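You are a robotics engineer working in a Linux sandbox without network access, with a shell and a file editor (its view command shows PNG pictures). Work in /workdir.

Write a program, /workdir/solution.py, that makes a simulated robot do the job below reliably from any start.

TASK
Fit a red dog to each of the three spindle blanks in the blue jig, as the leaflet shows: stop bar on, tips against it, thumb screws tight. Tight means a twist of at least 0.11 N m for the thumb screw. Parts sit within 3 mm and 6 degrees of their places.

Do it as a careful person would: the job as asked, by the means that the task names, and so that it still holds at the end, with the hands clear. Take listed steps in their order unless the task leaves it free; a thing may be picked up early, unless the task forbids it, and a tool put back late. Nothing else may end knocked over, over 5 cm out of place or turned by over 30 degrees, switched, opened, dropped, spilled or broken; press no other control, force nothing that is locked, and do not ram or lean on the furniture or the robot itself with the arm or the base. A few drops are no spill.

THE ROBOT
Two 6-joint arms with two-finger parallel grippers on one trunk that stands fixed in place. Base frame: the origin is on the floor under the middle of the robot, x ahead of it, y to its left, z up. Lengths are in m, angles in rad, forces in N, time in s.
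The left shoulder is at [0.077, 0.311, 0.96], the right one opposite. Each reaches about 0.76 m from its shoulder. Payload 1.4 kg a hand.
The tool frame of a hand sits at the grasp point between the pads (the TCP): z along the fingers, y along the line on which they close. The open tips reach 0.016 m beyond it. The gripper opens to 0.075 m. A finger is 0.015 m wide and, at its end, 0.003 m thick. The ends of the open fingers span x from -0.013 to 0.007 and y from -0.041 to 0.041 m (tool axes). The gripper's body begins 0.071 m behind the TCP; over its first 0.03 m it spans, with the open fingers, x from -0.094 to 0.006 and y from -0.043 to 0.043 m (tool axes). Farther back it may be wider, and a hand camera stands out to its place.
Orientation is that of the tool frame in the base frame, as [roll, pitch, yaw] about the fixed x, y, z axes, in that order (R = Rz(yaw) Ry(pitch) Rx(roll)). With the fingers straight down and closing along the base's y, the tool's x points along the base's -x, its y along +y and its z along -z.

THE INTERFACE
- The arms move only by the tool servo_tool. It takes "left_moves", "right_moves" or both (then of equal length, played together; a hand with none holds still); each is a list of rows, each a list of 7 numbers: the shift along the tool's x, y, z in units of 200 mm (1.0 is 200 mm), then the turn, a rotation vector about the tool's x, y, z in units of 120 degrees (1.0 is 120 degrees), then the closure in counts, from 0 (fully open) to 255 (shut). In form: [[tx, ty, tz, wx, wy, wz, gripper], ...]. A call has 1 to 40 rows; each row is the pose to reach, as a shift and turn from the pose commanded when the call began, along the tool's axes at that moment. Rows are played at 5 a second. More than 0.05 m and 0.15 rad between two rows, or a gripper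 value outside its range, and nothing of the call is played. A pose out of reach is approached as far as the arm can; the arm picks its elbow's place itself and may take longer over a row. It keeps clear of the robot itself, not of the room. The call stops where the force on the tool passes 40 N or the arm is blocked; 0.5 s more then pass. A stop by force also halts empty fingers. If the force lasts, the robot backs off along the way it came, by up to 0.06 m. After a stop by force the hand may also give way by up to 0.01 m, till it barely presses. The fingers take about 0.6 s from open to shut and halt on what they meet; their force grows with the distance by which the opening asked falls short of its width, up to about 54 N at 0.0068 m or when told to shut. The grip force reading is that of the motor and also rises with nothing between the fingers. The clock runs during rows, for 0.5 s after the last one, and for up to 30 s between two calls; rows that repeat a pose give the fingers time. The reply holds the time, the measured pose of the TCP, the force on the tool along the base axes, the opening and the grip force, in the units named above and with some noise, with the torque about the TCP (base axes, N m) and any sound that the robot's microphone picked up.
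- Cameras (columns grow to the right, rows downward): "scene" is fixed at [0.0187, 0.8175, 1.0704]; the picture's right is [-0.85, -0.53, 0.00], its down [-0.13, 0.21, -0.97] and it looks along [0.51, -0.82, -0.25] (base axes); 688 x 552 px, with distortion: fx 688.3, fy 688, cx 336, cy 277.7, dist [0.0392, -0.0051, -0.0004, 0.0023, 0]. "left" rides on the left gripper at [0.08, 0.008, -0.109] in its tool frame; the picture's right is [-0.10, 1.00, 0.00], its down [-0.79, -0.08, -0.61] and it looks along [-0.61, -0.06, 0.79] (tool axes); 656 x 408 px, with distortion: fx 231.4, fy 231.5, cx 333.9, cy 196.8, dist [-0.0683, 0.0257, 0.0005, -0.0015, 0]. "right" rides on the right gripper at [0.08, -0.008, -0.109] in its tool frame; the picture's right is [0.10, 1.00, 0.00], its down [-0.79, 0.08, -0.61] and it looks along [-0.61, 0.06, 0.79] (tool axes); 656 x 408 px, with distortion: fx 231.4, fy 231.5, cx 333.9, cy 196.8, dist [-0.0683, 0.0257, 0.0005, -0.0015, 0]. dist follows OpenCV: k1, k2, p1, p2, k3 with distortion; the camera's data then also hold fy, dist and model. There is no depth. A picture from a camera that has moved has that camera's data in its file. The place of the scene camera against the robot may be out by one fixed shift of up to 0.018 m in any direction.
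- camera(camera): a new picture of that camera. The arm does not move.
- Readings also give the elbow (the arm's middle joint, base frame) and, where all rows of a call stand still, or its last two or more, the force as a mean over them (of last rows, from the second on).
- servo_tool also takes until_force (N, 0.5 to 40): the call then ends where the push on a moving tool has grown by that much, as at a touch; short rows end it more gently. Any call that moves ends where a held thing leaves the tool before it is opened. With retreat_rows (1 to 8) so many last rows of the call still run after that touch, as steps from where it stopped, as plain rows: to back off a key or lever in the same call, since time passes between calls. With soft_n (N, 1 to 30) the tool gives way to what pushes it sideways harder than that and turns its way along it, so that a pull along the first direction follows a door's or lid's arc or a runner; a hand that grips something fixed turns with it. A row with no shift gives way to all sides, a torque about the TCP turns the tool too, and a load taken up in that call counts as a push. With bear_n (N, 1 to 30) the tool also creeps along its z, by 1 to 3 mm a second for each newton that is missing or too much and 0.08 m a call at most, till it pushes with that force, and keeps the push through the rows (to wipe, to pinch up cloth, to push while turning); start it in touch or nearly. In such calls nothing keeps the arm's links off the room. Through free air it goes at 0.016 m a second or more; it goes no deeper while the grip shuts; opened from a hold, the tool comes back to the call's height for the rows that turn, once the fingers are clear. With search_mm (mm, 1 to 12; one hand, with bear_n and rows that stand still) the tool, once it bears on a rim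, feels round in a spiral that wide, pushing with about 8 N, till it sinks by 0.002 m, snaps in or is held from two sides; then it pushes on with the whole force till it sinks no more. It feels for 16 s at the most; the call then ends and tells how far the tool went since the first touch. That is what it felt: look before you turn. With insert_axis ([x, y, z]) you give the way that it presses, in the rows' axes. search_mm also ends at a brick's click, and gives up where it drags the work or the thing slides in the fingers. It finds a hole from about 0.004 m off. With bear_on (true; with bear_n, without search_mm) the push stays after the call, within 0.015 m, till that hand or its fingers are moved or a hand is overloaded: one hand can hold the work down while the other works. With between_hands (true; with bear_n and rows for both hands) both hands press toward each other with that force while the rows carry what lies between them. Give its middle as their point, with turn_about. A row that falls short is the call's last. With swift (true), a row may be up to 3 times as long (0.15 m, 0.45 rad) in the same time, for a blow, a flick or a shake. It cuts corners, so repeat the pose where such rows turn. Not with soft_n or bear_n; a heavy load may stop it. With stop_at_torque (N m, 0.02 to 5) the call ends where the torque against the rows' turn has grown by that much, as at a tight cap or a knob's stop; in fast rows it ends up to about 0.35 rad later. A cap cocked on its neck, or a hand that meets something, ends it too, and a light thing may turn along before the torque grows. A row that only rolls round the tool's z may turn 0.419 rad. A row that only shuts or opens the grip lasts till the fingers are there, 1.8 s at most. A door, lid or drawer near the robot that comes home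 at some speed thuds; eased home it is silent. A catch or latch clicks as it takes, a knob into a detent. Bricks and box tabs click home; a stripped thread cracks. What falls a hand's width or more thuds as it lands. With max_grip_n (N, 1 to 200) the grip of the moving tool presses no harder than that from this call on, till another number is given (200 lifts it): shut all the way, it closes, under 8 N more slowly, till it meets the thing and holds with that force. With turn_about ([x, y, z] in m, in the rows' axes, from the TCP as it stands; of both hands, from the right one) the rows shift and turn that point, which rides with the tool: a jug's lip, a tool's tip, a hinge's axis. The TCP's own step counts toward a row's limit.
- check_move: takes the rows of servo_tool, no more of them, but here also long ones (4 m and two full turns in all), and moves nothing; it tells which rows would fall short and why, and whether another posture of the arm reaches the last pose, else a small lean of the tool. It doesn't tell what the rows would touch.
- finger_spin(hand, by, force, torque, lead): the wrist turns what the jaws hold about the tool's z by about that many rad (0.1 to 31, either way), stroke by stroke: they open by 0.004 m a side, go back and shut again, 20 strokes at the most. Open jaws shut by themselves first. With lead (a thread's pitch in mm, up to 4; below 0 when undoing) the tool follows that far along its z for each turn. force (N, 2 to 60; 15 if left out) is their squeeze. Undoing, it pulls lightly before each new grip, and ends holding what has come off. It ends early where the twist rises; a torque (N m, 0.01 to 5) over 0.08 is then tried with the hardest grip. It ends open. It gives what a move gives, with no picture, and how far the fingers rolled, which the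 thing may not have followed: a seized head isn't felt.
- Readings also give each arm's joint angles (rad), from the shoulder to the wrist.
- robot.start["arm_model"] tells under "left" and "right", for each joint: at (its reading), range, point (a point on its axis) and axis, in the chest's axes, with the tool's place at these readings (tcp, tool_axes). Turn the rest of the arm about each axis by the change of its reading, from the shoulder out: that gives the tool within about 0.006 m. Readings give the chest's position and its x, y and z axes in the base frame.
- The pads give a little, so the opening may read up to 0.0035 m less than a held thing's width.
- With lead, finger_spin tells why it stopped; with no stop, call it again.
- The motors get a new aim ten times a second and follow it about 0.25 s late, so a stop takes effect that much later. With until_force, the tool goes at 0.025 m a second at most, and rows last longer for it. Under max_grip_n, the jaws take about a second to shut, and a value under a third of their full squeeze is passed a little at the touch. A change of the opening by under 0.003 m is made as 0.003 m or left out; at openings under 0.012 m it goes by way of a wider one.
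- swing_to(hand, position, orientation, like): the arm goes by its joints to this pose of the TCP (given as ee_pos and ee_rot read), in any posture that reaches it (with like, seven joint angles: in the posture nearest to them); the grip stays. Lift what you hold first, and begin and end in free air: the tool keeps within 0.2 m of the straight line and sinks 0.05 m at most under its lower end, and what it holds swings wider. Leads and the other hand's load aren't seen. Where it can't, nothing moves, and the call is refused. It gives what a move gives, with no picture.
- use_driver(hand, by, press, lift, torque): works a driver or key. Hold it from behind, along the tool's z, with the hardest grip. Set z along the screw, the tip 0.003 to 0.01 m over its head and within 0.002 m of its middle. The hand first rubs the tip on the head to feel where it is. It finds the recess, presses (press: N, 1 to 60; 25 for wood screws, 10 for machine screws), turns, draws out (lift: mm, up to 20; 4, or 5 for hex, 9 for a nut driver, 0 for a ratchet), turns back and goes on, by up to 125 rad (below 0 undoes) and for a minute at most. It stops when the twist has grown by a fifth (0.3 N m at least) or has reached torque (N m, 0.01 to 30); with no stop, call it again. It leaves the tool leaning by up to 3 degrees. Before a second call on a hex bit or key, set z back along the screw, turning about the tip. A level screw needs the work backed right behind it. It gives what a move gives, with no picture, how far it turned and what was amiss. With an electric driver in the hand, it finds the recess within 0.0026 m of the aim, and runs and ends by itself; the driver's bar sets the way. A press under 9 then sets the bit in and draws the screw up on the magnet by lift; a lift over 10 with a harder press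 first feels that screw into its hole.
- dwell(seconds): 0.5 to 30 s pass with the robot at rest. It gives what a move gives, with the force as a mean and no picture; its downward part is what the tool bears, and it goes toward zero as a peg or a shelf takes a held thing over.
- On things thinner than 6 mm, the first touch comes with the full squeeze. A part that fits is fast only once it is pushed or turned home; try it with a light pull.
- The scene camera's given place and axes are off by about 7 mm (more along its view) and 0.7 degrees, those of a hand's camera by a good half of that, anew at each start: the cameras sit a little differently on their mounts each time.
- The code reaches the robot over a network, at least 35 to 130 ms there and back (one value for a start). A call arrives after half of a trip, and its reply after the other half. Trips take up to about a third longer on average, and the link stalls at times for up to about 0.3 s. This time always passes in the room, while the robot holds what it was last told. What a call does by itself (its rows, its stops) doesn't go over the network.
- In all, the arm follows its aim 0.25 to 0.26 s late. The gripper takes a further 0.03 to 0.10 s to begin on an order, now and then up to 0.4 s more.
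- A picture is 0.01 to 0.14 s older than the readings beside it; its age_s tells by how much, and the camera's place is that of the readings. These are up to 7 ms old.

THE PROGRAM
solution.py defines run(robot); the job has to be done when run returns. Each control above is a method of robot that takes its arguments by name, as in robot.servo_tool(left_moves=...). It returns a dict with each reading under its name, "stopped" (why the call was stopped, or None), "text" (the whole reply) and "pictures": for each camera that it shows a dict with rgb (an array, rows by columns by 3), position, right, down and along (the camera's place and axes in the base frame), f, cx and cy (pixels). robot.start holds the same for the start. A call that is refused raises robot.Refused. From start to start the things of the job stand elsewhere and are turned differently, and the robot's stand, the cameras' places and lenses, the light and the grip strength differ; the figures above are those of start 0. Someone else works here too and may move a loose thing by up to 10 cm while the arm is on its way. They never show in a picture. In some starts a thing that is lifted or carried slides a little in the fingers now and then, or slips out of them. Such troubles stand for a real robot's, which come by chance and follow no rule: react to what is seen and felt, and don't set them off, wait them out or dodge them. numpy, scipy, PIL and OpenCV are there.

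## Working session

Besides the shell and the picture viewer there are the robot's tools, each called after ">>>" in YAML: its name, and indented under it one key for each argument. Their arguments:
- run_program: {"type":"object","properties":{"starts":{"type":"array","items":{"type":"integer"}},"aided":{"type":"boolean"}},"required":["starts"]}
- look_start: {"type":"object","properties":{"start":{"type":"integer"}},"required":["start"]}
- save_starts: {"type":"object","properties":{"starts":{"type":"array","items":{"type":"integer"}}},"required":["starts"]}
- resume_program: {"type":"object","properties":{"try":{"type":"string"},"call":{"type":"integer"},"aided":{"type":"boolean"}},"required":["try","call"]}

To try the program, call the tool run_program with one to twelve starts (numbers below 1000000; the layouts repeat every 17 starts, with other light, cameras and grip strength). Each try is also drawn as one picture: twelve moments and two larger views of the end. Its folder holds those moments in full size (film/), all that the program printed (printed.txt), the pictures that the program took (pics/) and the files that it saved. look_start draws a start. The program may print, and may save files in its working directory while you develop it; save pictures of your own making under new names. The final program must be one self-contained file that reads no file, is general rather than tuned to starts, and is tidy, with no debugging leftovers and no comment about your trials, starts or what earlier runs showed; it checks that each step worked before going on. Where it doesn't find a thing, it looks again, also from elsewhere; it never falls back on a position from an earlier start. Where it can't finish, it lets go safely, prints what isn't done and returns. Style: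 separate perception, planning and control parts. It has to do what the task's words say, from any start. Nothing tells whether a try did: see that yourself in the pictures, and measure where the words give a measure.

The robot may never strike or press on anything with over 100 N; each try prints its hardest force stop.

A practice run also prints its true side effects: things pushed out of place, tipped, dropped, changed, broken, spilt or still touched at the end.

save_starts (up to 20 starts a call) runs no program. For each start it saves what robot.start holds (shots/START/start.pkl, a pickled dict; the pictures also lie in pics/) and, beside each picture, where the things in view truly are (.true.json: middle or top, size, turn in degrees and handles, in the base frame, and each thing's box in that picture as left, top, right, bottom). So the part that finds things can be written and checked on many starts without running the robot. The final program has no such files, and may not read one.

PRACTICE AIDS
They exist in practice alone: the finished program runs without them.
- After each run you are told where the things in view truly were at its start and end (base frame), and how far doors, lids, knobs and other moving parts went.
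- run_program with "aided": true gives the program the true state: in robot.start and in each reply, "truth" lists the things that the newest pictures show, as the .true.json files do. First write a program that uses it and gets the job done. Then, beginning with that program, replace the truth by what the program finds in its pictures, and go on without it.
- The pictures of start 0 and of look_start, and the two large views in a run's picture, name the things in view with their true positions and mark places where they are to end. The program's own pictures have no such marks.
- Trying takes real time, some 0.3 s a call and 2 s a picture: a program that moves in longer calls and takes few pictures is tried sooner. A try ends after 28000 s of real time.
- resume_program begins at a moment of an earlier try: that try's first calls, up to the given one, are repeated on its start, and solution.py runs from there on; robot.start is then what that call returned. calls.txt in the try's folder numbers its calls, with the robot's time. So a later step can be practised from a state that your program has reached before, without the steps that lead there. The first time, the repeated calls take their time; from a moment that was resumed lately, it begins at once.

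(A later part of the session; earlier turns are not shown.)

```bash
cd /workdir && cat src/40_scene.py src/50_paths.py
```

```text
# ======================================================================================
# Perception: the things on the table
# ======================================================================================

@dataclass
class Kind:
    """What to expect of a kind of thing: number, colour, and the ways in which it can lie."""
    count: int
    colour: str
    attitudes: tuple = (np.eye(4),)
    period: float = 360 * DEG
    area: float = 0.0


FITTINGS = {'jig': Kind(1, 'blue', area=0.004), 'leaflet': Kind(1, 'white', area=0.01),
            'dog board': Kind(1, 'wood', area=0.006), 'blank board': Kind(1, 'wood', area=0.006)}
PARTS = {'bar': Kind(1, 'yellow', (np.eye(4), turn(Y, 90 * DEG)), 180 * DEG, 4e-4),
         'dog': Kind(3, 'red', (np.eye(4), turn(Y, 90 * DEG), turn(X, DOG_ON_EDGE)), 360 * DEG, 8e-5),
         'screw': Kind(3, 'yellow', tuple(turn(Y, np.array([0, 45, 70, 93, 180]) * DEG)),
                       360 * DEG, 8e-5),
         'blank': Kind(3, 'steel', (turn(Y, 90 * DEG),), 360 * DEG, 3e-4)}
BOARDS = ('dog board', 'blank board')
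WORK_AREA = np.array([(0.16, -0.62), (0.95, 0.66)])
SETTLED = stiffness(np.array([0.02, 0.02, 0.3]) * DEG, np.array([1, 1, 0.02]) * MM)
STRAYING_CAMERA = stiffness(0.6 * DEG, 3 * MM)
ON_TABLE = stiffness(np.array([0.02, 0.02, 10]) * DEG, np.array([15, 15, 0.02]) * MM)


def on_level(shot, pixel, height):
    ray = shot.ray(pixel)
    return shot.eye + ray * (height - shot.eye[2]) / min(ray[2], -1e-3)


def in_work_area(point):
    return bool(np.all((point[:2] > WORK_AREA[0]) & (point[:2] < WORK_AREA[1])))


def best_few(guesses, count, distance, angle):
    """The best rated of (rating, pose) pairs, leaving out those that are nearly alike."""
    kept = []
    for _, pose in sorted(guesses, key=lambda guess: -guess[0]):
        twists = [twist_between(pose, other) for other in kept]
        if all(norm(t[:3]) > angle or norm(t[3:]) > distance for t in twists):
            kept.append(pose)
            if len(kept) == count:
                break
    return kept


def try_poses(shots, kind, poses, offsets, scenery, slack):
    """Rates each pose at the best of some offsets."""
    guesses = []
    for pose in poses:
        ratings = rate_guesses(shots, Thing(kind, pose), offsets, scenery, slack)
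        guesses.append((ratings.max(), shift(offsets[ratings.argmax()]) @ pose))
    return guesses


class Scene:
    """All that is known to be on the table; a held part is not among it."""

    def __init__(self):
        self.things = []

    def all(self, *kinds):
        return [thing for thing in self.things if thing.kind in kinds]

    def one(self, kind):
        return next(iter(self.all(kind)), None)

    def loose(self, kind):
        return [part for part in self.all(kind) if not part.seated]

    def others(self, *things):
        return [thing for thing in self.things if thing not in things]

    def blobs(self, shot, kind, height):
        """Area and middle pixel of the patches of a kind's colour that nothing known explains."""
        alike = [thing for thing in self.things
                 if thing.kind == 'leaflet' or kind.colour in thing.shape.colours]
        mask = shot.colour(kind.colour) & ~shot.covered & ~shot.silhouette(alike + shot.bystanders, 4)
        mask = cv2.morphologyEx(mask.astype(np.uint8), cv2.MORPH_CLOSE, np.ones((3, 3)))
        _, _, boxes, middles = cv2.connectedComponentsWithStats(mask)
        found = []
        for count, pixel in zip(boxes[1:, cv2.CC_STAT_AREA], middles[1:]):
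            if count > 25:
                point = on_level(shot, pixel, height)
                depth = (point - shot.eye) @ shot.pose[:3, 2]
                if in_work_area(point) and count * (depth / shot.lens[0, 0]) ** 2 > kind.area:
                    found.append((count, pixel))
        return found

    def close_in(self, shot, name, pose, scenery):
        """Fits the jig, a board or the leaflet to one picture, from within a centimetre."""
        near = np.arange(-12, 13, 2) * MM
        _, pose = max(try_poses([shot], name, pose @ turn(Z, np.arange(-6, 7, 2) * DEG),
                                grid(near, near, [0]), scenery, 2), key=lambda guess: guess[0])
        fit = align([shot], [Thing(name, pose)], [ON_TABLE], scenery, (8, 6, 4, 3, 2, 2),
                    [10 * ROUGH_CAMERA])
        enough = fit.support[0] / (fit.support[0] + 0.05 * len(SHAPES[name].points))
        seen = inv(fit.poses[0]) @ fit.poses[1]
        colours = colour_match([shot], Thing(name, shot.pose @ seen), scenery)
        return fit.match[0] * enough * min(1.0, 0.5 + min(colours.values())), pose, seen

    def find_fittings(self, names, shot):
        """Looks for the jig, or for the boards, in each near patch of their colour."""
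        height, wide = TABLE_TOP + 0.02, np.arange(-90, 91, 9) * MM
        for _, pixel in sorted(self.blobs(shot, FITTINGS[names[0]], height),
                               key=lambda blob: -blob[0])[:3]:
            anchor = np.r_[on_level(shot, pixel, height)[:2], TABLE_TOP]
            if all(self.one(name) for name in names) or norm(anchor - shot.eye) > 0.5:
                continue
            rated = []
            for name in names:
                looks = 'full ' + name if name in BOARDS else name
                poses = (shift(anchor) @ turn(Z, np.arange(0, 360, 8) * DEG)
                         @ shift(-SHAPES[name].middle * [1, 1, 0]))
                coarse = try_poses([shot], looks, poses, grid(wide, wide, [0]), self.things, 5)
                poses = best_few(coarse, 5, 1.0, 20 * DEG)
                rated += [(*self.close_in(shot, looks, pose, self.things)[:2], name)
                          for pose in poses + [pose @ turn(Z, np.pi) for pose in poses[:2]]]
            rated.sort(key=lambda entry: -entry[0])
            quality, pose, name = rated[0]
            runner_up = max(rival for rival, other, kind in rated
                            if kind != name or other[:3, 0] @ pose[:3, 0] < 0.9)
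            self.note('fitting', name, quality, [(round(runner_up,2),)])
            if quality > max(0.62, runner_up + 0.06) and not self.one(name):
                self.things.append(Thing(name, pose))

    def find_leaflet(self, shots):
        """Looks for the white sheet that stands behind the work."""
        behind = grid((0.75, 0.85), np.arange(-0.4, 0.41, 0.1), TABLE_TOP + np.array([0, 0.1, 0.2]))
        views = sorted(shots, key=lambda shot: -shot.cells(shot.pixels(behind))[2].sum())[:9]
        poses = shift([0.75, 0, TABLE_TOP]) @ turn(Z, np.arange(-35, 36, 5) * DEG)
        offsets = grid(np.arange(-150, 151, 8), np.arange(-400, 401, 12), [0]) * MM
        guesses = try_poses(views, 'leaflet', poses, offsets, self.things, 5)
        fits = [align(views, [Thing('leaflet', pose)], [ON_TABLE], self.things, (12, 9, 7, 5, 4, 3))
                for pose in best_few(guesses, 4, 0.03, 2 * DEG)]
        fit = max(fits, key=lambda fit: fit.match[0])
        self.note('leaflet', fit.match, fit.support, len(views))
        if fit.match[0] > 0.55:
            self.things.append(Thing('leaflet', fit.poses[-1]))

    def note(self, *a):
        pass

    def sight(self, shot, fitting, spread):
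        """A fitting's pose as one picture shows it, for the calibration; None if unclear."""
        scenery = self.others(fitting)
        wide = np.linspace(-spread, spread, 2 * round(spread / 0.006) + 1)
        guesses = try_poses([shot], fitting.kind, fitting.pose @ turn(Z, np.array([-5, 0, 5]) * DEG),
                            grid(wide, wide, [0]), scenery, 4)
        quality, _, seen = max((self.close_in(shot, fitting.kind, pose, scenery)
                                for pose in best_few(guesses, 2, 0.012, 1)), key=lambda e: e[0])
        self.note('sight', shot.side, fitting.kind, round(quality, 2))
        if quality < 0.58:
            return None
        fit = align([shot], [fitting.at(shot.pose @ seen)], [FIXED], (), (3, 2), [ROUGH_CAMERA])
        return Sighting(shot.readings, fitting, inv(fit.poses[0]) @ shot.pose @ seen, fit.weights[0])

    def register(self, shots):
        """Corrects the camera poses by the jig and the boards, and forgets a board that has gone."""
        marks = self.all('jig', 'dog board', 'blank board')
        fit = align(shots, marks, [FIXED if m.kind == 'jig' else SETTLED for m in marks],
                    self.others(*marks))
        gone = [mark for mark, match, support in zip(marks, fit.match, fit.support)
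                if mark.kind != 'jig' and match < 0.35 and support > 0.4 * len(mark.shape.points)]
        if gone:
            self.things = self.others(*gone)
            for shot in shots:
                self.find_fittings(BOARDS, shot)
            return
        for shot, pose, weight in zip(shots, fit.poses, fit.weights):
            shot.pose, shot.weight = pose, weight
        for mark, pose, match in zip(marks, fit.poses[len(shots):], fit.match):
            if mark.kind in BOARDS and match > 0.6:
                mark.pose = pose

    def measure(self, shots, part, weight=FREE, reaches=(5, 3, 2, 2)):
        """Fits a part; gives its pose, the quality of the fit and the edge points behind it."""
        scenery = self.others(part)
        fit = align(shots, [part], [weight], scenery, reaches)
        colour = colour_match(shots, part.at(fit.poses[-1]), scenery)[PARTS[part.kind].colour]
        return fit.poses[-1], fit.match[0] * min(1.0, colour + 0.2), fit.support[0]

    def locate(self, shot, scenery=()):
        """Corrects a camera's pose by the jig, what is seated on it and the boards."""
        marks = self.all('jig', *BOARDS) + [part for part in self.all('bar', 'dog', 'blank') if part.seated]
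        scenery, start = self.others(*marks) + list(scenery), shot.pose
        weights = [SETTLED if mark.kind in BOARDS else FIXED for mark in marks]

        def fit_from(pose):
            shot.pose = pose
            fit = align([shot], marks, weights, scenery, (6, 4, 3, 2, 2), [STRAYING_CAMERA])
            return fit.match @ fit.support / (fit.support.sum() + 10), fit

        fits = [fit_from(start)]
        if fits[0][0] < 0.75:
            offsets = grid(*[np.arange(-14, 15, 2) * MM] * 3)
            ratings = sum(rate_guesses([shot], mark, offsets, self.others(mark), 2) for mark in marks[:3])
            fits += map(fit_from, best_few(zip(ratings, shift(-offsets) @ start), 3, 0.005, 1))
        match, fit = max(fits, key=lambda entry: entry[0])
        self.note('locate', shot.side, [m for m, _ in fits], fit.support, twist_between(start, fit.poses[0]))
        shot.pose, shot.weight = (fit.poses[0], fit.weights[0]) if match > 0.5 else (start, STRAYING_CAMERA)

    def track(self, shots, part, weight, others=()):
        """Fits a part from where it is expected, else from the best of some other poses."""
        scenery = self.others(part)
        fits = [align(shots, [part], [weight], scenery, (3, 3, 2, 2))]
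        if fits[0].match[0] < 0.85:
            near = np.arange(-6, 7, 1.5) * MM
            guesses = try_poses(shots, part.kind, [part.pose, *others], grid(near, near, near), scenery, 1)
            fits += [align(shots, [part.at(pose)], [weight], scenery, (3, 3, 2, 2))
                     for pose in best_few(guesses, 4, 0.002, 3 * DEG)]
        fit = max(fits, key=lambda fit: fit.match[0] * fit.support[0] / (fit.support[0] + 10)
                  - 10 * norm((fit.poses[-1] - part.pose)[:3, 3]))
        self.note('track', part.kind, [(f.match[0].round(2), f.support[0]) for f in fits], twist_between(part.pose, fit.poses[-1]))
        if fit.match[0] < 0.5 or fit.support[0] < 20:
            return False
        part.pose = fit.poses[-1]
        for shot, pose in zip(shots, fit.poses):
            shot.pose = pose
        return True

    def spot(self, shot, pixel, shots, colour):
        """The point on a pixel's ray that has a colour in all pictures that show it."""
        points = np.array([on_level(shot, pixel, TABLE_TOP + h) for h in np.arange(4, 110, 2) * MM])
        free = np.min([t.shape.distances(carry(inv(t.pose), points), 0.05)
                       for t in self.all(*FITTINGS) + [FURNITURE]], axis=0)
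        votes = np.where(unhidden(shot.eye, points, self.all(*FITTINGS)) & (free > 2 * MM), 0, -9.0)
        votes -= np.abs(free - 11 * MM) / 0.05
        for other in shots:
            row, column, inside = other.cells(other.pixels(points))
            density = other.cached(colour, lambda: cv2.GaussianBlur(
                other.colour(colour).astype(np.float32), (0, 0), 4))
            seen = inside & unhidden(other.eye, points, self.all(*FITTINGS))
            votes += np.where(seen, density[row, column], 0.3)
        return points[votes.argmax()]

    def part_guesses(self, name, anchor, shots):
        kind, guesses = PARTS[name], []
        long = SHAPES[name].size > 0.05
        around = np.arange(-4, 5, 2) * MM
        for attitude in kind.attitudes:
            upright_screw = name == 'screw' and abs(attitude[2, 2]) > 0.99
            yaws = np.arange(0, 1e-3 if upright_screw else kind.period, (6 if long else 15) * DEG)
            for pose in shift(anchor) @ turn(Z, yaws) @ attitude:
                lengthwise = pose[:3, np.argmax(SHAPES[name].high - SHAPES[name].low)]
                slides = np.arange(-48, 49, 4) * MM if long else np.arange(-12, 13, 4) * MM \
                    if name == 'dog' else np.zeros(1)
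                offsets = (slides[:, None, None] * lengthwise
                           + grid(around, around, around[::2])).reshape(-1, 3)
                guesses += try_poses(shots, name, [pose], offsets, self.things, 3 if long else 1)
        return best_few(guesses, 5, 0.01, 25 * DEG)

    def adopt(self, name, poses, shots):
        """Takes in the best fit from some first guesses, if it is good, and gives it."""
        fits = [self.measure(shots, Thing(name, pose), reaches=(7, 5, 3, 2, 2)) for pose in poses]
        pose, quality, support = max(fits, key=lambda fit: fit[1] * fit[2] / (fit[2] + 30))
        self.note('adopt', name, quality, support, pstr(pose))
        if quality < 0.45 or support < 50:
            return None
        self.things.append(Thing(name, pose))
        return self.things[-1]

    def find_parts(self, name, shots, wanted):
        """Looks for parts of a kind until the scene has the wanted number."""
        kind, tried = PARTS[name], []
        for _ in range(8):
            if len(self.all(name)) >= wanted:
                return
            blobs = sorted(((count, shot, pixel) for shot in shots
                            for count, pixel in self.blobs(shot, kind, TABLE_TOP + 0.02)),
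                           key=lambda blob: -blob[0])
            anchors = (self.spot(shot, pixel, shots, kind.colour) for _, shot, pixel in blobs)
            anchor = next((a for a in anchors if all(norm(a - b) > 0.012 for b in tried)), None)
            if anchor is None:
                return
            tried.append(anchor)
            views = self.best_views(anchor, shots)
            self.adopt(name, self.part_guesses(name, anchor, views), views)

    def best_views(self, point, shots, count=3):
        """The nearest shots that show a point."""
        showing = [shot for shot in shots if shot.cells(shot.pixels(point))[2]
                   and unhidden(shot.eye, point[None] + 5 * MM * Z, self.all(*FITTINGS))[0]]
        return sorted(showing or shots, key=lambda shot: norm(shot.eye - point))[:count]

    def find_racked_blanks(self, shots, wanted):
        board = self.one('blank board')
        for y in RACK_Y if board else ():
            place = board.pose @ shift(np.array([0, y, RACK_HEIGHT]) * MM) @ turn(Y, 90 * DEG)
            taken = any(norm(b.middle - place[:3, 3]) < 0.03 for b in self.all('blank'))
            if not taken and len(self.all('blank')) < wanted:
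                views = self.best_views(place[:3, 3], shots)
                slides = np.arange(-30, 31, 2)[:, None] * MM * place[:3, 2]
                guesses = try_poses(views, 'blank', [place, place @ turn(X, np.pi)], slides,
                                    self.things, 1)
                self.adopt('blank', [pose for _, pose in guesses], views)

    def update(self, shots, wanted):
        """Brings the scene up to date with new pictures; wanted tells the parts not in a hand."""
        self.register(shots)
        for part in self.all(*PARTS):
            views = [shot for shot in shots if norm(shot.eye - part.middle) < 0.32]
            if views and not part.seated:
                pose, quality, support = self.measure(views, part)
                if support > 80 and quality < 0.35:
                    self.things.remove(part)
                elif support > 80 and quality > 0.5 and len(views) > 1:
                    part.pose = pose
        self.find_racked_blanks(shots, wanted['blank'])
        for name in PARTS:
            self.find_parts(name, shots, wanted[name])
# ======================================================================================
# Planning: clearance, routes and viewpoints
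# ======================================================================================

WIDE_OPEN = 0.075
JOINT_MARGIN = 0.1
ARMS_APART = 0.035


def resample(chain, waypoints, stride, swing):
    """Joint angles along waypoints, in even steps of at most a stride and a swing of the tool."""
    waypoints = np.array(waypoints)
    fine = np.concatenate([np.linspace(a, b, int(np.abs(b - a).max() / 0.1) + 1, endpoint=False)
                           for a, b in zip(waypoints, waypoints[1:])] + [waypoints[-1:]])
    poses = chain.tool(fine)
    twists = twist_between(poses[:-1], poses[1:])
    effort = np.r_[0, np.cumsum(np.maximum(norm(twists[:, 3:], axis=1) / stride,
                                           norm(twists[:, :3], axis=1) / swing) + 1e-9)]
    marks = np.linspace(0, effort[-1], int(np.ceil(effort[-1])) + 1)
    return np.array([np.interp(marks, effort, column) for column in fine.T]).T


def straight(start, end):
    """Poses along a straight line from one pose to another."""
    twist = twist_between(start, end)
    count = int(max(norm(twist[3:]) / 0.004, norm(twist[:3]) / 0.04)) + 2
    return np.array([nudge(start, twist * share) for share in np.linspace(0, 1, count)])


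def rest_joints(chain):
    return chain.joints(shift([0.26, 0.44 * chain.sign, 1.0]) @ FINGERS_DOWN)


class Mover:
    """An arm as the planner sees it: with its opening and its load, among obstacles."""

    def __init__(self, chain, gap, obstacles, other_arm, load=None):
        self.chain, self.obstacles, self.other_arm = chain, obstacles, other_arm
        self.things = hand_things(np.eye(4), gap) + ([load] if load else [])
        self.points = skin_of(self.things)

    def room(self, joints, limit):
        _, elbow, wrist, _, tool = self.chain.links(joints)
        links = skin_of([Thing('forearm', elbow), Thing('wrist', wrist)])
        points = np.r_[carry(tool, self.points), links]
        return min(distances(points, self.obstacles, limit).min(),
                   distances(points, self.other_arm, limit + 2 * ARMS_APART).min() - ARMS_APART)

    def rough_rooms(self, tools, limit):
        """An upper bound of the room at many tool poses, by a few points of the hand."""
        few = self.points[ConvexHull(self.points).vertices[::4]]
        points = (few @ np.swapaxes(tools[:, :3, :3], 1, 2) + tools[:, None, :3, 3]).reshape(-1, 3)
        rooms = np.minimum(distances(points, self.obstacles, limit),
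                           distances(points, self.other_arm, limit + 2 * ARMS_APART) - ARMS_APART)
        return rooms.reshape(len(tools), -1).min(1)

    def is_clear(self, waypoints, margin):
        """Whether a path keeps a margin, or else the room that its nearer end has."""
        path = resample(self.chain, waypoints, 0.012, 0.08)
        places = self.chain.tool(path)[:, :3, 3]
        ends = [(places[k], self.room(path[k], margin)) for k in (0, -1)]
        for joints, place in zip(path[1:-1], places[1:-1]):
            needed = min(room - MM + 0.3 * norm(place - end) for end, room in ends)
            if self.room(joints, margin) < min(needed, margin - MM):
                return False
        return True

    def route(self, start, end):
        """Joint waypoints of a clear path, raised or drawn in as far as it takes."""
        def raised(joints, angle):
            return np.clip(joints + [0, -angle, 0, angle, 0, 0], JOINT_LOW + 0.05, JOINT_HIGH - 0.05)

        def drawn_in(joints):
            return np.r_[joints[0], rest_joints(self.chain)[1:]]

        lifts = sorted(itertools.product((0, 0.06, 0.12, 0.2, 0.3, 0.45), repeat=2), key=sum)
        options = [[start, raised(start, first), raised(end, last), end] for first, last in lifts]
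        for lift in (0.1, 0.25, 0.45):
            for middle in ([drawn_in(start)], [drawn_in(end)], [drawn_in(start), drawn_in(end)]):
                options.append([start, raised(start, lift), *middle, raised(end, lift), end])
        for margin in (0.022, 0.012):
            for waypoints in options:
                if self.is_clear(waypoints, margin):
                    return waypoints
        raise Setback('no clear path')


def viewpoints(mover, mount, here, probes, reach, eyes=(), margin=0.03):
    """Joint angles, best first, from which a hand camera sees some points well.

    reach is the range of distances; the view is to differ from those of some other eyes.
    """
    random, count = np.random.default_rng(len(eyes)), 40000
    target = probes.mean(0)
    tilt, bearing = random.uniform(0, 65 * DEG, count), random.uniform(-np.pi, np.pi, count)
    tools = (turn(Z, bearing) @ turn(Y, tilt) @ turn(Z, random.uniform(-np.pi, np.pi, count))
             @ FINGERS_DOWN)
    aside, above = random.uniform(-0.7, 0.7, count), random.uniform(0.05, 0.6, count)
    sight = np.einsum('nij,nj->ni', (tools @ mount)[:, :3, :3],
                      unit(np.c_[aside, -above, np.ones(count)]))
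    distance = random.uniform(*reach, count)
    tools[:, :3, 3] = target - sight * distance[:, None] - (tools @ mount)[:, :3, 3]
    cameras, joints = tools @ mount, mover.chain.joints(tools)
    cost = 12 * distance + 0.3 * np.abs(joints - here).max(1) + 0.3 * tilt
    cost += np.abs(aside) * 0.7 + np.abs(above - 0.4) + 0.7 * sight[:, 2]
    for eye in eyes:
        cost += 3 * np.exp(-(angle_between(-sight, eye - target) / (45 * DEG)) ** 2)
    usable = np.nonzero((joint_room(joints) > JOINT_MARGIN) & (sight[:, 2] < -0.35)
                        & (tools[:, 2, 3] > TABLE_TOP + margin + 0.02))[0]
    usable, rated = usable[mover.rough_rooms(tools[usable], margin) >= margin], []
    for k in usable[np.argsort(cost[usable])][:1000]:
        tool, eye = tools[k], cameras[k, :3, 3]
        if mover.room(joints[k], margin) >= margin:
            own = [thing.at(tool @ thing.pose) for thing in mover.things if thing.kind != 'camera']
            local = carry(inv(cameras[k]), probes)
            seen = (np.abs(local[:, :2]) < local[:, 2:] * [1.25, 0.78]).all(1)
            seen &= unhidden(eye, probes, own + mover.obstacles + mover.other_arm)
            rated.append((cost[k] + 5 * (1 - seen.mean()), k))
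            if len(rated) == 200 or (len(rated) > 5 and min(rated)[0] < cost[k]):
                break
    return [joints[k] for _, k in sorted(rated)[:6]]
```

```bash
cd /workdir && cat src/55_grips.py
```

```text
# ======================================================================================
# Planning: grips and places
# ======================================================================================

@dataclass
class Grips:
    """Ways to hold a part: tool poses in the part's frame, widths, costs and the points held."""
    poses: np.ndarray
    widths: np.ndarray
    costs: np.ndarray
    points: np.ndarray = None


def grips_around(*spots, flips=(0, np.pi)):
    """Grips from all sides at (point, closing axis, width, depths, cost) spots, given in mm.

    A depth tells how far beyond the TCP the point lies; the deeper in the jaws, the better.
    """
    rows = []
    for point, axis, width, depths, cost in spots:
        point = np.array(point) * MM
        frame = shift(point) @ turn(np.cross(Y, axis), 90 * DEG)
        for depth, flip, angle in itertools.product(depths, flips, np.arange(0, 360, 6) * DEG):
            pad = np.array([min(0.35 * depth - 2, 2), 0, depth]) * MM
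            rows.append((frame @ turn(Y, angle) @ turn(Z, flip) @ shift(-pad), width * MM,
                         cost + 0.008 * (depth ** 2 - min(depths) ** 2), point))
    return Grips(*map(np.array, zip(*rows)))


SCREW_TIP = HEAD_HEIGHT / 2 - SCREW_LENGTH
GRIPS = {
    'bar': grips_around(*[((0, y, 0), axis, width, (6, 10, 15), abs(y) / 30)
                          for y in (0, 15, -15, 35, -35) for axis, width in ((X, 16), (Z, 22))]),
    'dog': grips_around(((0, 0, 2), X, 11.8, (3, 5, 7, 10, 13), 0),
                        ((0, 0, 0), Y, 24.2, (6, 9, 12), 2), ((0, 0, 13), Y, 14.1, (9, 12), 1.5)),
    'blank': grips_around(*[((0, 0, z), Y, 8, (5, 8, 11, 13), abs(z) / 50)
                            for z in (-40, -25, -13, -10, -7, -4, -1, 15, 32)],
                          ((0, 0, 59), Y, 11.6, (7, 11), 1.5), flips=[0]),
    'screw': grips_around(((0, 0, 0), Y, 21.8, (5, 7, 9, 11, 13), 0),
                          *[((0, 0, z), Y, 5, (10, 13), 2) for z in (-17, -23)],
                          ((0, 0, -12), Y, 10.4, (8, 11, 13), 2),
                          ((0, 0, -11.8), Z, SCREW_LENGTH, (9, 12), 3), flips=[0])}
ROLLS = turn(Z, np.arange(0, 360, 6) * DEG)
SYMMETRIES = {'bar': turn(np.array([0 * X, X, Y, Z]), np.pi), 'dog': ROLLS[::30],
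              'blank': ROLLS, 'screw': ROLLS}

# A part that the jaws meet askew comes square with them as they shut: turns that it may take.
SKEWS = {'bar': grid([0], (-25, -17, -9, 0, 9, 17, 25), (-48, -36, -24, -12, 0, 12, 24, 36, 48)) * DEG,
         'dog': grid([0], [-12, 0, 12], [-20, -10, 0, 10, 20]) * DEG,
         'blank': np.zeros((1, 3)), 'screw': np.zeros((1, 3))}


def hand_samples():
    """Points on the shut hand, sparser away from the tips, and their travel per metre of opening."""
    points = skin_of(hand_things(np.eye(4), 0))
    spread = skin_of(hand_things(np.eye(4), 1)) - points
    spacing = np.select([points[:, 2] > -0.012, points[:, 2] > -0.04], [0.003, 0.007], 0.014)
    cells = np.c_[(points / spacing[:, None]).round(), spread[:, 1], spacing]
    corners = ConvexHull(points + 0.02 * spread).vertices
    kept = np.union1d(np.unique(cells, axis=0, return_index=True)[1], corners)
    return points[kept], spread[kept]


HAND_POINTS, HAND_SPREAD = hand_samples()
HAND_ALLOWANCE = 0.04 * np.maximum(norm(HAND_POINTS, axis=1) - 0.02, 0)
HAND_CORNERS = ConvexHull(HAND_POINTS + 0.02 * HAND_SPREAD).vertices
LEAST_ROOM, AMPLE_ROOM = 1.0 * MM, 4 * MM
SIDE_ROOM = 4.5 * MM
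TOUCH = 0.6 * MM
HOVER = 0.03


def hand_rooms(tools, gaps, obstacles):
    """The clearance of a hand at each of some tool poses, with an opening for each."""
    local = HAND_POINTS + gaps[:, None, None] * HAND_SPREAD
    points = local @ np.swapaxes(tools[:, :3, :3], 1, 2) + tools[:, None, :3, 3] + TOUCH * Z
    rooms = distances(points.reshape(-1, 3), obstacles, 0.015).reshape(len(tools), -1)
    return (rooms - HAND_ALLOWANCE).min(1)


def way_out(tools):
    """The direction nearest to straight up in which open jaws can leave a part."""
    closing = tools[..., :3, 1]
    return unit(Z - closing * closing[..., 2:])


def posture_costs(chain, tools):
    """What speaks against tool poses: infinite where the arm cannot take them over the table."""
    lowest = (tools[..., 2, :3] @ (HAND_POINTS + 0.02 * HAND_SPREAD)[HAND_CORNERS].T).min(-1)
    usable = (tools[..., 2, 2] < -0.35) & (lowest + tools[..., 2, 3] > TABLE_TOP)
    room = np.full(usable.shape, -1.0)
    room[usable] = joint_room(chain.joints(tools[usable]))
    costs = 4 * np.maximum(0.35 - room, 0) + 0.6 * (1 + tools[..., 2, 2])
    return np.where(room > JOINT_MARGIN / 2, costs, np.inf)


def roomiest(paths, gaps, costs, obstacles):
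    """Of some paths of an open hand, with their costs, the best one and its cost with clearance."""
    best, least = None, np.inf
    order = np.argsort(costs)[:min(np.isfinite(costs).sum(), 24)]
    for batch in np.array_split(order, [2, 8]):
        batch = batch[costs[batch] < least]
        rooms = np.full(len(batch), AMPLE_ROOM)
        for stage in range(paths.shape[1]):
            fit = rooms > LEAST_ROOM
            if fit.any():
                rooms[fit] = np.minimum(rooms[fit], hand_rooms(
                    paths[batch[fit], stage], gaps[batch[fit]], obstacles))
        for k, room in zip(batch, rooms):
            total = costs[k] + 2 * (AMPLE_ROOM - room) ** 2 / (AMPLE_ROOM - LEAST_ROOM) ** 2
            if room > LEAST_ROOM and total < least:
                best, least = k, total
    return best, least


def with_ways_out(tools):
    """Each tool pose, and poses on the way out from it."""
    steps = np.array([0, 0.3, 0.6, 1])[:, None] * HOVER * way_out(tools)[:, None]
    return shift(steps) @ tools[:, None]


class Pickups:
    """The ways in which an arm can take up a part, for each of its grips."""

    def __init__(self, chain, part, obstacles):
        self.chain, self.part, self.obstacles = chain, part, obstacles
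        self.grips, skews = GRIPS[part.kind], SKEWS[part.kind]
        pivots = shift(self.grips.points)[:, None]
        turns = ROLLS if SYMMETRIES[part.kind] is ROLLS else turn(skews)
        self.tools = part.pose @ pivots @ turns @ (inv(pivots) @ self.grips.poses[:, None])
        slope = np.abs(self.tools[..., 2, 1])
        self.askew = (np.where(slope < 0.72, 1.5 * slope ** 2, np.inf)
                      + 6 * np.sum(skews ** 2, axis=1) + 2 * norm(skews, axis=1))
        self.costs = posture_costs(chain, self.tools) + self.askew
        self.best = functools.cache(self.find_best)

    def find_best(self, number):
        """Tool pose, opening and cost of the best way to take a grip."""
        usable = np.isfinite(self.costs[number])
        tools = self.tools[number, usable]
        local = carry(self.part.pose, SKINS[self.part.kind][0]) - tools[:, None, :3, 3]
        x, y, z = np.moveaxis(local @ tools[:, :3, :3], -1, 0)
        between = (z < 0.017) & (x < 0.008) & (x > 0.9 * z - 0.021)
        low, high = np.where(between, y, 1).min(1), np.where(between, y, -1).max(1)
        tools, widths = tools @ shift((low + high)[:, None] / 2 * Y), high - low
        fouled = np.any((z < -0.055) & (x < 0.015), axis=1) | (widths < 0)
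        if len(SKEWS[self.part.kind]) == 1:
            fouled |= np.abs(widths - self.grips.widths[number]) > MM
        costs = np.where(fouled, np.inf, posture_costs(self.chain, tools) + self.askew[number, usable])
        tools, gaps = np.r_[tools, tools], np.r_[widths + 2 * SIDE_ROOM, widths + SIDE_ROOM]
        costs = np.where(gaps < WIDE_OPEN, np.r_[costs, costs + 1], np.inf)
        k, cost = roomiest(with_ways_out(tools), gaps, costs, self.obstacles)
        return (None, None, cost) if k is None else (tools[k], gaps[k], cost)


@dataclass
class Place:
    """Where a part is to go: its poses on the way in, from hovering to home.

    The part may be let go as much as drop above its home, and counts as seated within the
    leeway's distance and angle.
    """
    kind: str
    way: np.ndarray
    grip_costs: object = None
    drop: float = 0.0
    leeway: tuple = (1.8 * MM, 4 * DEG)

    @property
    def pose(self):
        return self.way[-1]

    def home(self, pose):
        """Of the home poses that the part's symmetry makes alike, the one nearest to a pose."""
        if SYMMETRIES[self.kind] is ROLLS:
            local = inv(self.pose) @ pose
            return self.pose @ turn(Z, np.arctan2(local[1, 0] - local[0, 1], local[0, 0] + local[1, 1]))
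        homes = self.pose @ SYMMETRIES[self.kind]
        return homes[np.argmin(norm(twist_between(homes, pose)[:, :3], axis=1))]

    def holds(self, part):
        error = twist_between(self.home(part.pose), part.pose)
        return norm(error[3:]) < self.leeway[0] and norm(error[:3]) < self.leeway[1]


class Deliveries:
    """The ways in which an arm can bring a part to a place, for each of some grips."""

    def __init__(self, chain, place, grips, obstacles, may_drop=False):
        self.place, self.grips, self.obstacles = place, grips, obstacles
        self.drop = place.drop if may_drop else 0.0
        self.ways = place.way @ SYMMETRIES[place.kind][:, None]
        tools = self.ways[:, [0, -1]] @ grips.poses[:, None, None]
        self.costs = posture_costs(chain, tools).max(-1)
        if place.grip_costs:
            self.costs += place.grip_costs(tools[:, :, -1], self.ways[:, -1], self.costs)
        self.best = functools.cache(self.find_best)

    def find_best(self, number):
        """The part's poses on the best way in with a grip, and the cost."""
        tools = self.ways @ self.grips.poses[number]
        paths = np.concatenate([with_ways_out(shift(self.drop * Z) @ tools[:, -1]), tools[:, :-1]], 1)
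        gaps = np.full(len(tools), self.grips.widths[number] + SIDE_ROOM)
        k, cost = roomiest(paths, gaps, self.costs[number], self.obstacles)
        return None if k is None else self.ways[k], cost


@dataclass
class Transfer:
    """How to take a part: tool pose, opening, the expected hold, and where it is to go."""
    tool: np.ndarray
    opening: float
    grip: np.ndarray
    width: float
    place: Place
    cost: float


def best_transfer(pickups, deliveries, limit=np.inf):
    """The best grip that both takes a part up and brings it to a place, if there is one."""
    grips, best = pickups.grips, None
    reach_costs = pickups.costs.min(1)
    bounds = grips.costs + reach_costs + deliveries.costs.min(1)
    for number in np.argsort(bounds)[:300]:
        if bounds[number] >= limit:
            break
        cost = grips.costs[number] + deliveries.best(number)[1]
        if cost + reach_costs[number] < limit:
            tool, opening, taking = pickups.best(number)
            if cost + taking < limit:
                best = Transfer(tool, opening, grips.poses[number], grips.widths[number],
                                deliveries.place, cost + taking)
                limit = best.cost - 0.1
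    return best


# How a part may be set down to be taken anew: as it is let go, as it comes to rest, and the cost.
RESTS = {'bar': [(0 * X, 0 * X, 0), (90 * DEG * X, 90 * DEG * X, 4)],
         'dog': [(90 * DEG * Y, 90 * DEG * Y, 0), (DOG_ON_EDGE * X, DOG_ON_EDGE * X, 0.5)],
         'blank': [(89 * DEG * Y, 89 * DEG * Y, 0)],
         'screw': [(70 * DEG * Y, 70 * DEG * Y, 0), (90 * DEG * Y, 90 * DEG * Y, 1),
                   (112 * DEG * Y, 90 * DEG * Y, 3)]}
REGRIP_COST = 3.0


def free_spots(chain, part, obstacles):
    """Two spots on the table, within easy reach, with room for a part and a hand."""
    spots = grid(np.arange(0.3, 0.6, 0.02), np.arange(-0.54, 0.55, 0.02), [TABLE_TOP + 0.008])
    room = distances(spots, [thing for thing in obstacles if thing is not FURNITURE], 0.15)
    costs = (20 * np.abs(norm((spots - chain.base[:3, 3])[:, :2], axis=1) - 0.36)
             + 40 * np.maximum(part.shape.size + 0.06 - room, 0) + 2 * norm(spots - part.middle, axis=1))
    costs[room < part.shape.size + 0.015] = np.inf
    first = spots[costs.argmin()]
    costs[norm(spots - first, axis=1) < 0.1] = np.inf
    return first, spots[costs.argmin()]


def on_table(kind, spot, attitude):
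    lowest = carry(attitude, SKINS[kind][0])[:, 2].min()
    return shift([*spot[:2], TABLE_TOP - lowest]) @ attitude


def staging_places(chains, part, deliveries, obstacles, limit=np.inf):
    """Places on the table from which a part can be taken anew, with their costs, the best first."""
    places = []
    for chain, onward in zip(chains, deliveries):
        if np.isfinite(onward.costs.min()):
            for spot, yaw, (let_go, at_rest, cost) in itertools.product(
                    free_spots(chain, part, obstacles), np.arange(0, 360, 45) * DEG, RESTS[part.kind]):
                rested = part.at(on_table(part.kind, spot, turn(Z, yaw) @ turn(at_rest)))
                second = best_transfer(Pickups(chain, rested, obstacles), onward, limit - cost)
                pose = on_table(part.kind, spot, turn(Z, yaw) @ turn(let_go))
                places.append((cost + REGRIP_COST + (second.cost if second else 3 * REGRIP_COST),
                               Place(part.kind, lowering(pose, 30))))
    return sorted(places, key=lambda entry: entry[0])


def upright_releases(chain, load, obstacles):
    """Places at which an upright hand can let its load go just above the table, however it lies."""
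    reach = skin_of([load] + hand_things(np.eye(4), 0))[:, 2].max() + 3 * MM
    for spot, yaw in itertools.product(free_spots(chain, load, obstacles), np.arange(0, 360, 60) * DEG):
        tool = shift([*spot[:2], TABLE_TOP + reach]) @ turn(Z, yaw) @ FINGERS_DOWN
        yield Place(load.kind, lowering(tool @ load.pose, 30))


def plan_transfer(chains, part, place, obstacles):
    """The arm and the transfer that bring a part to a place, or to a spot where it can be taken anew."""
    grips, best, limit = GRIPS[part.kind], None, np.inf
    pickups = [Pickups(chain, part, obstacles) for chain in chains]
    deliveries = [Deliveries(chain, place, grips, obstacles) for chain in chains]
    for k in range(len(chains)):
        transfer = best_transfer(pickups[k], deliveries[k], limit)
        if transfer:
            best, limit = (k, transfer), transfer.cost
    if limit < REGRIP_COST + 3:
        return best
    for cost, aside in staging_places(chains, part, deliveries, obstacles, limit):
        for k, chain in enumerate(chains):
            if cost + 1 < limit and np.isfinite(pickups[k].costs.min()):
                first = best_transfer(pickups[k], Deliveries(chain, aside, grips, obstacles), limit - cost)
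                if first:
                    best, limit = (k, first), first.cost + cost - 0.3
    if best is None:
        raise Setback('there is no way to grip the %s' % part.kind)
    return best


def lowering(pose, *heights):
    return shift(np.array(heights + (0,))[:, None] * MM * Z) @ pose


def bar_place(jig):
    home = jig.pose @ shift(np.array([0, PIN_Y, PIN_BLOCK_TOP + 11]) * MM) @ turn(Z, 90 * DEG)
    return Place('bar', lowering(home, 48, 35), drop=8 * MM)


def dog_place(jig, slot):
    home = jig.pose @ shift(np.array([slot, 0, BORE_HEIGHT]) * MM) @ turn(Z, 90 * DEG)
    return Place('dog', lowering(home, 54, 41), drop=12 * MM)


BLANK_STROKE = 31.0


def blank_place(jig, slot):
    middle = np.array([slot, PIN_Y - 8 - BLANK_LENGTH / 2, BLANK_HEIGHT]) * MM
    home = jig.pose @ shift(middle) @ turn(X, 90 * DEG)
    laid = home @ shift(BLANK_STROKE * MM * Z)

    def between_plates(tools, parts, costs):
        along = np.einsum('gsj,sj->gs', tools[..., :3, 3] - parts[:, :3, 3], parts[:, :3, 2])
        return np.where((along > -0.02) & (along < 0.04), 0, 2)

    return Place('blank', np.r_[lowering(laid, 25), [home]], between_plates)


SCREW_START, SCREW_END = 7.0, 13.1


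def screw_pose(dog, depth):
    """The pose of a screw whose tip is some mm below the top of a dog."""
    return dog.pose @ shift((DOG_TOP - SCREW_TIP - depth) * MM * Z)


def screw_depth(dog, pose):
    return DOG_TOP - carry(inv(dog.pose) @ pose, SCREW_TIP * MM * Z)[2] / MM


def screw_place(dog):
    def on_head(tools, parts, costs):
        return np.where(norm(tools[..., :3, 3] - parts[:, :3, 3], axis=-1) < 0.0115, 0, np.inf)

    return Place('screw', lowering(screw_pose(dog, SCREW_START), 28, 8), on_head, leeway=(4 * MM, 9 * DEG))


TURNING_GAP = 2 * (HEAD_RADIUS * MM + SIDE_ROOM)
LONGEST_STROKE = 24


def plan_strokes(chain, dog, obstacles):
    """Tool poses, in the screw's frame, of the best clockwise stroke on its head, and their merit."""
    best, most = None, 0.0
    ends = np.array([screw_pose(dog, depth) for depth in (SCREW_START - 2, SCREW_END + 2)])
    for tilt in np.arange(-48, 49, 8) * DEG:
        grips = ROLLS[::-1] @ turn(Y, np.pi + tilt) @ shift(np.array([0, 0, -8]) * MM)
        tools = ends[:, None] @ grips
        costs = posture_costs(chain, tools).max(0)
        free = costs < 1.0
        if free.any():
            free[free] = hand_rooms(tools[1, free], np.full(free.sum(), TURNING_GAP), obstacles) > AMPLE_ROOM
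        for first in np.nonzero(free)[0]:
            run = (first + np.arange(LONGEST_STROKE + 1)) % len(grips)
            run = run[np.cumprod(free[run]) > 0]
            merit = (len(run) - 1) * (1 - 0.5 * costs[run].mean()) * (1 - 0.3 * abs(tilt))
            if merit > most:
                best, most = grips[run], merit
    return best, most
```

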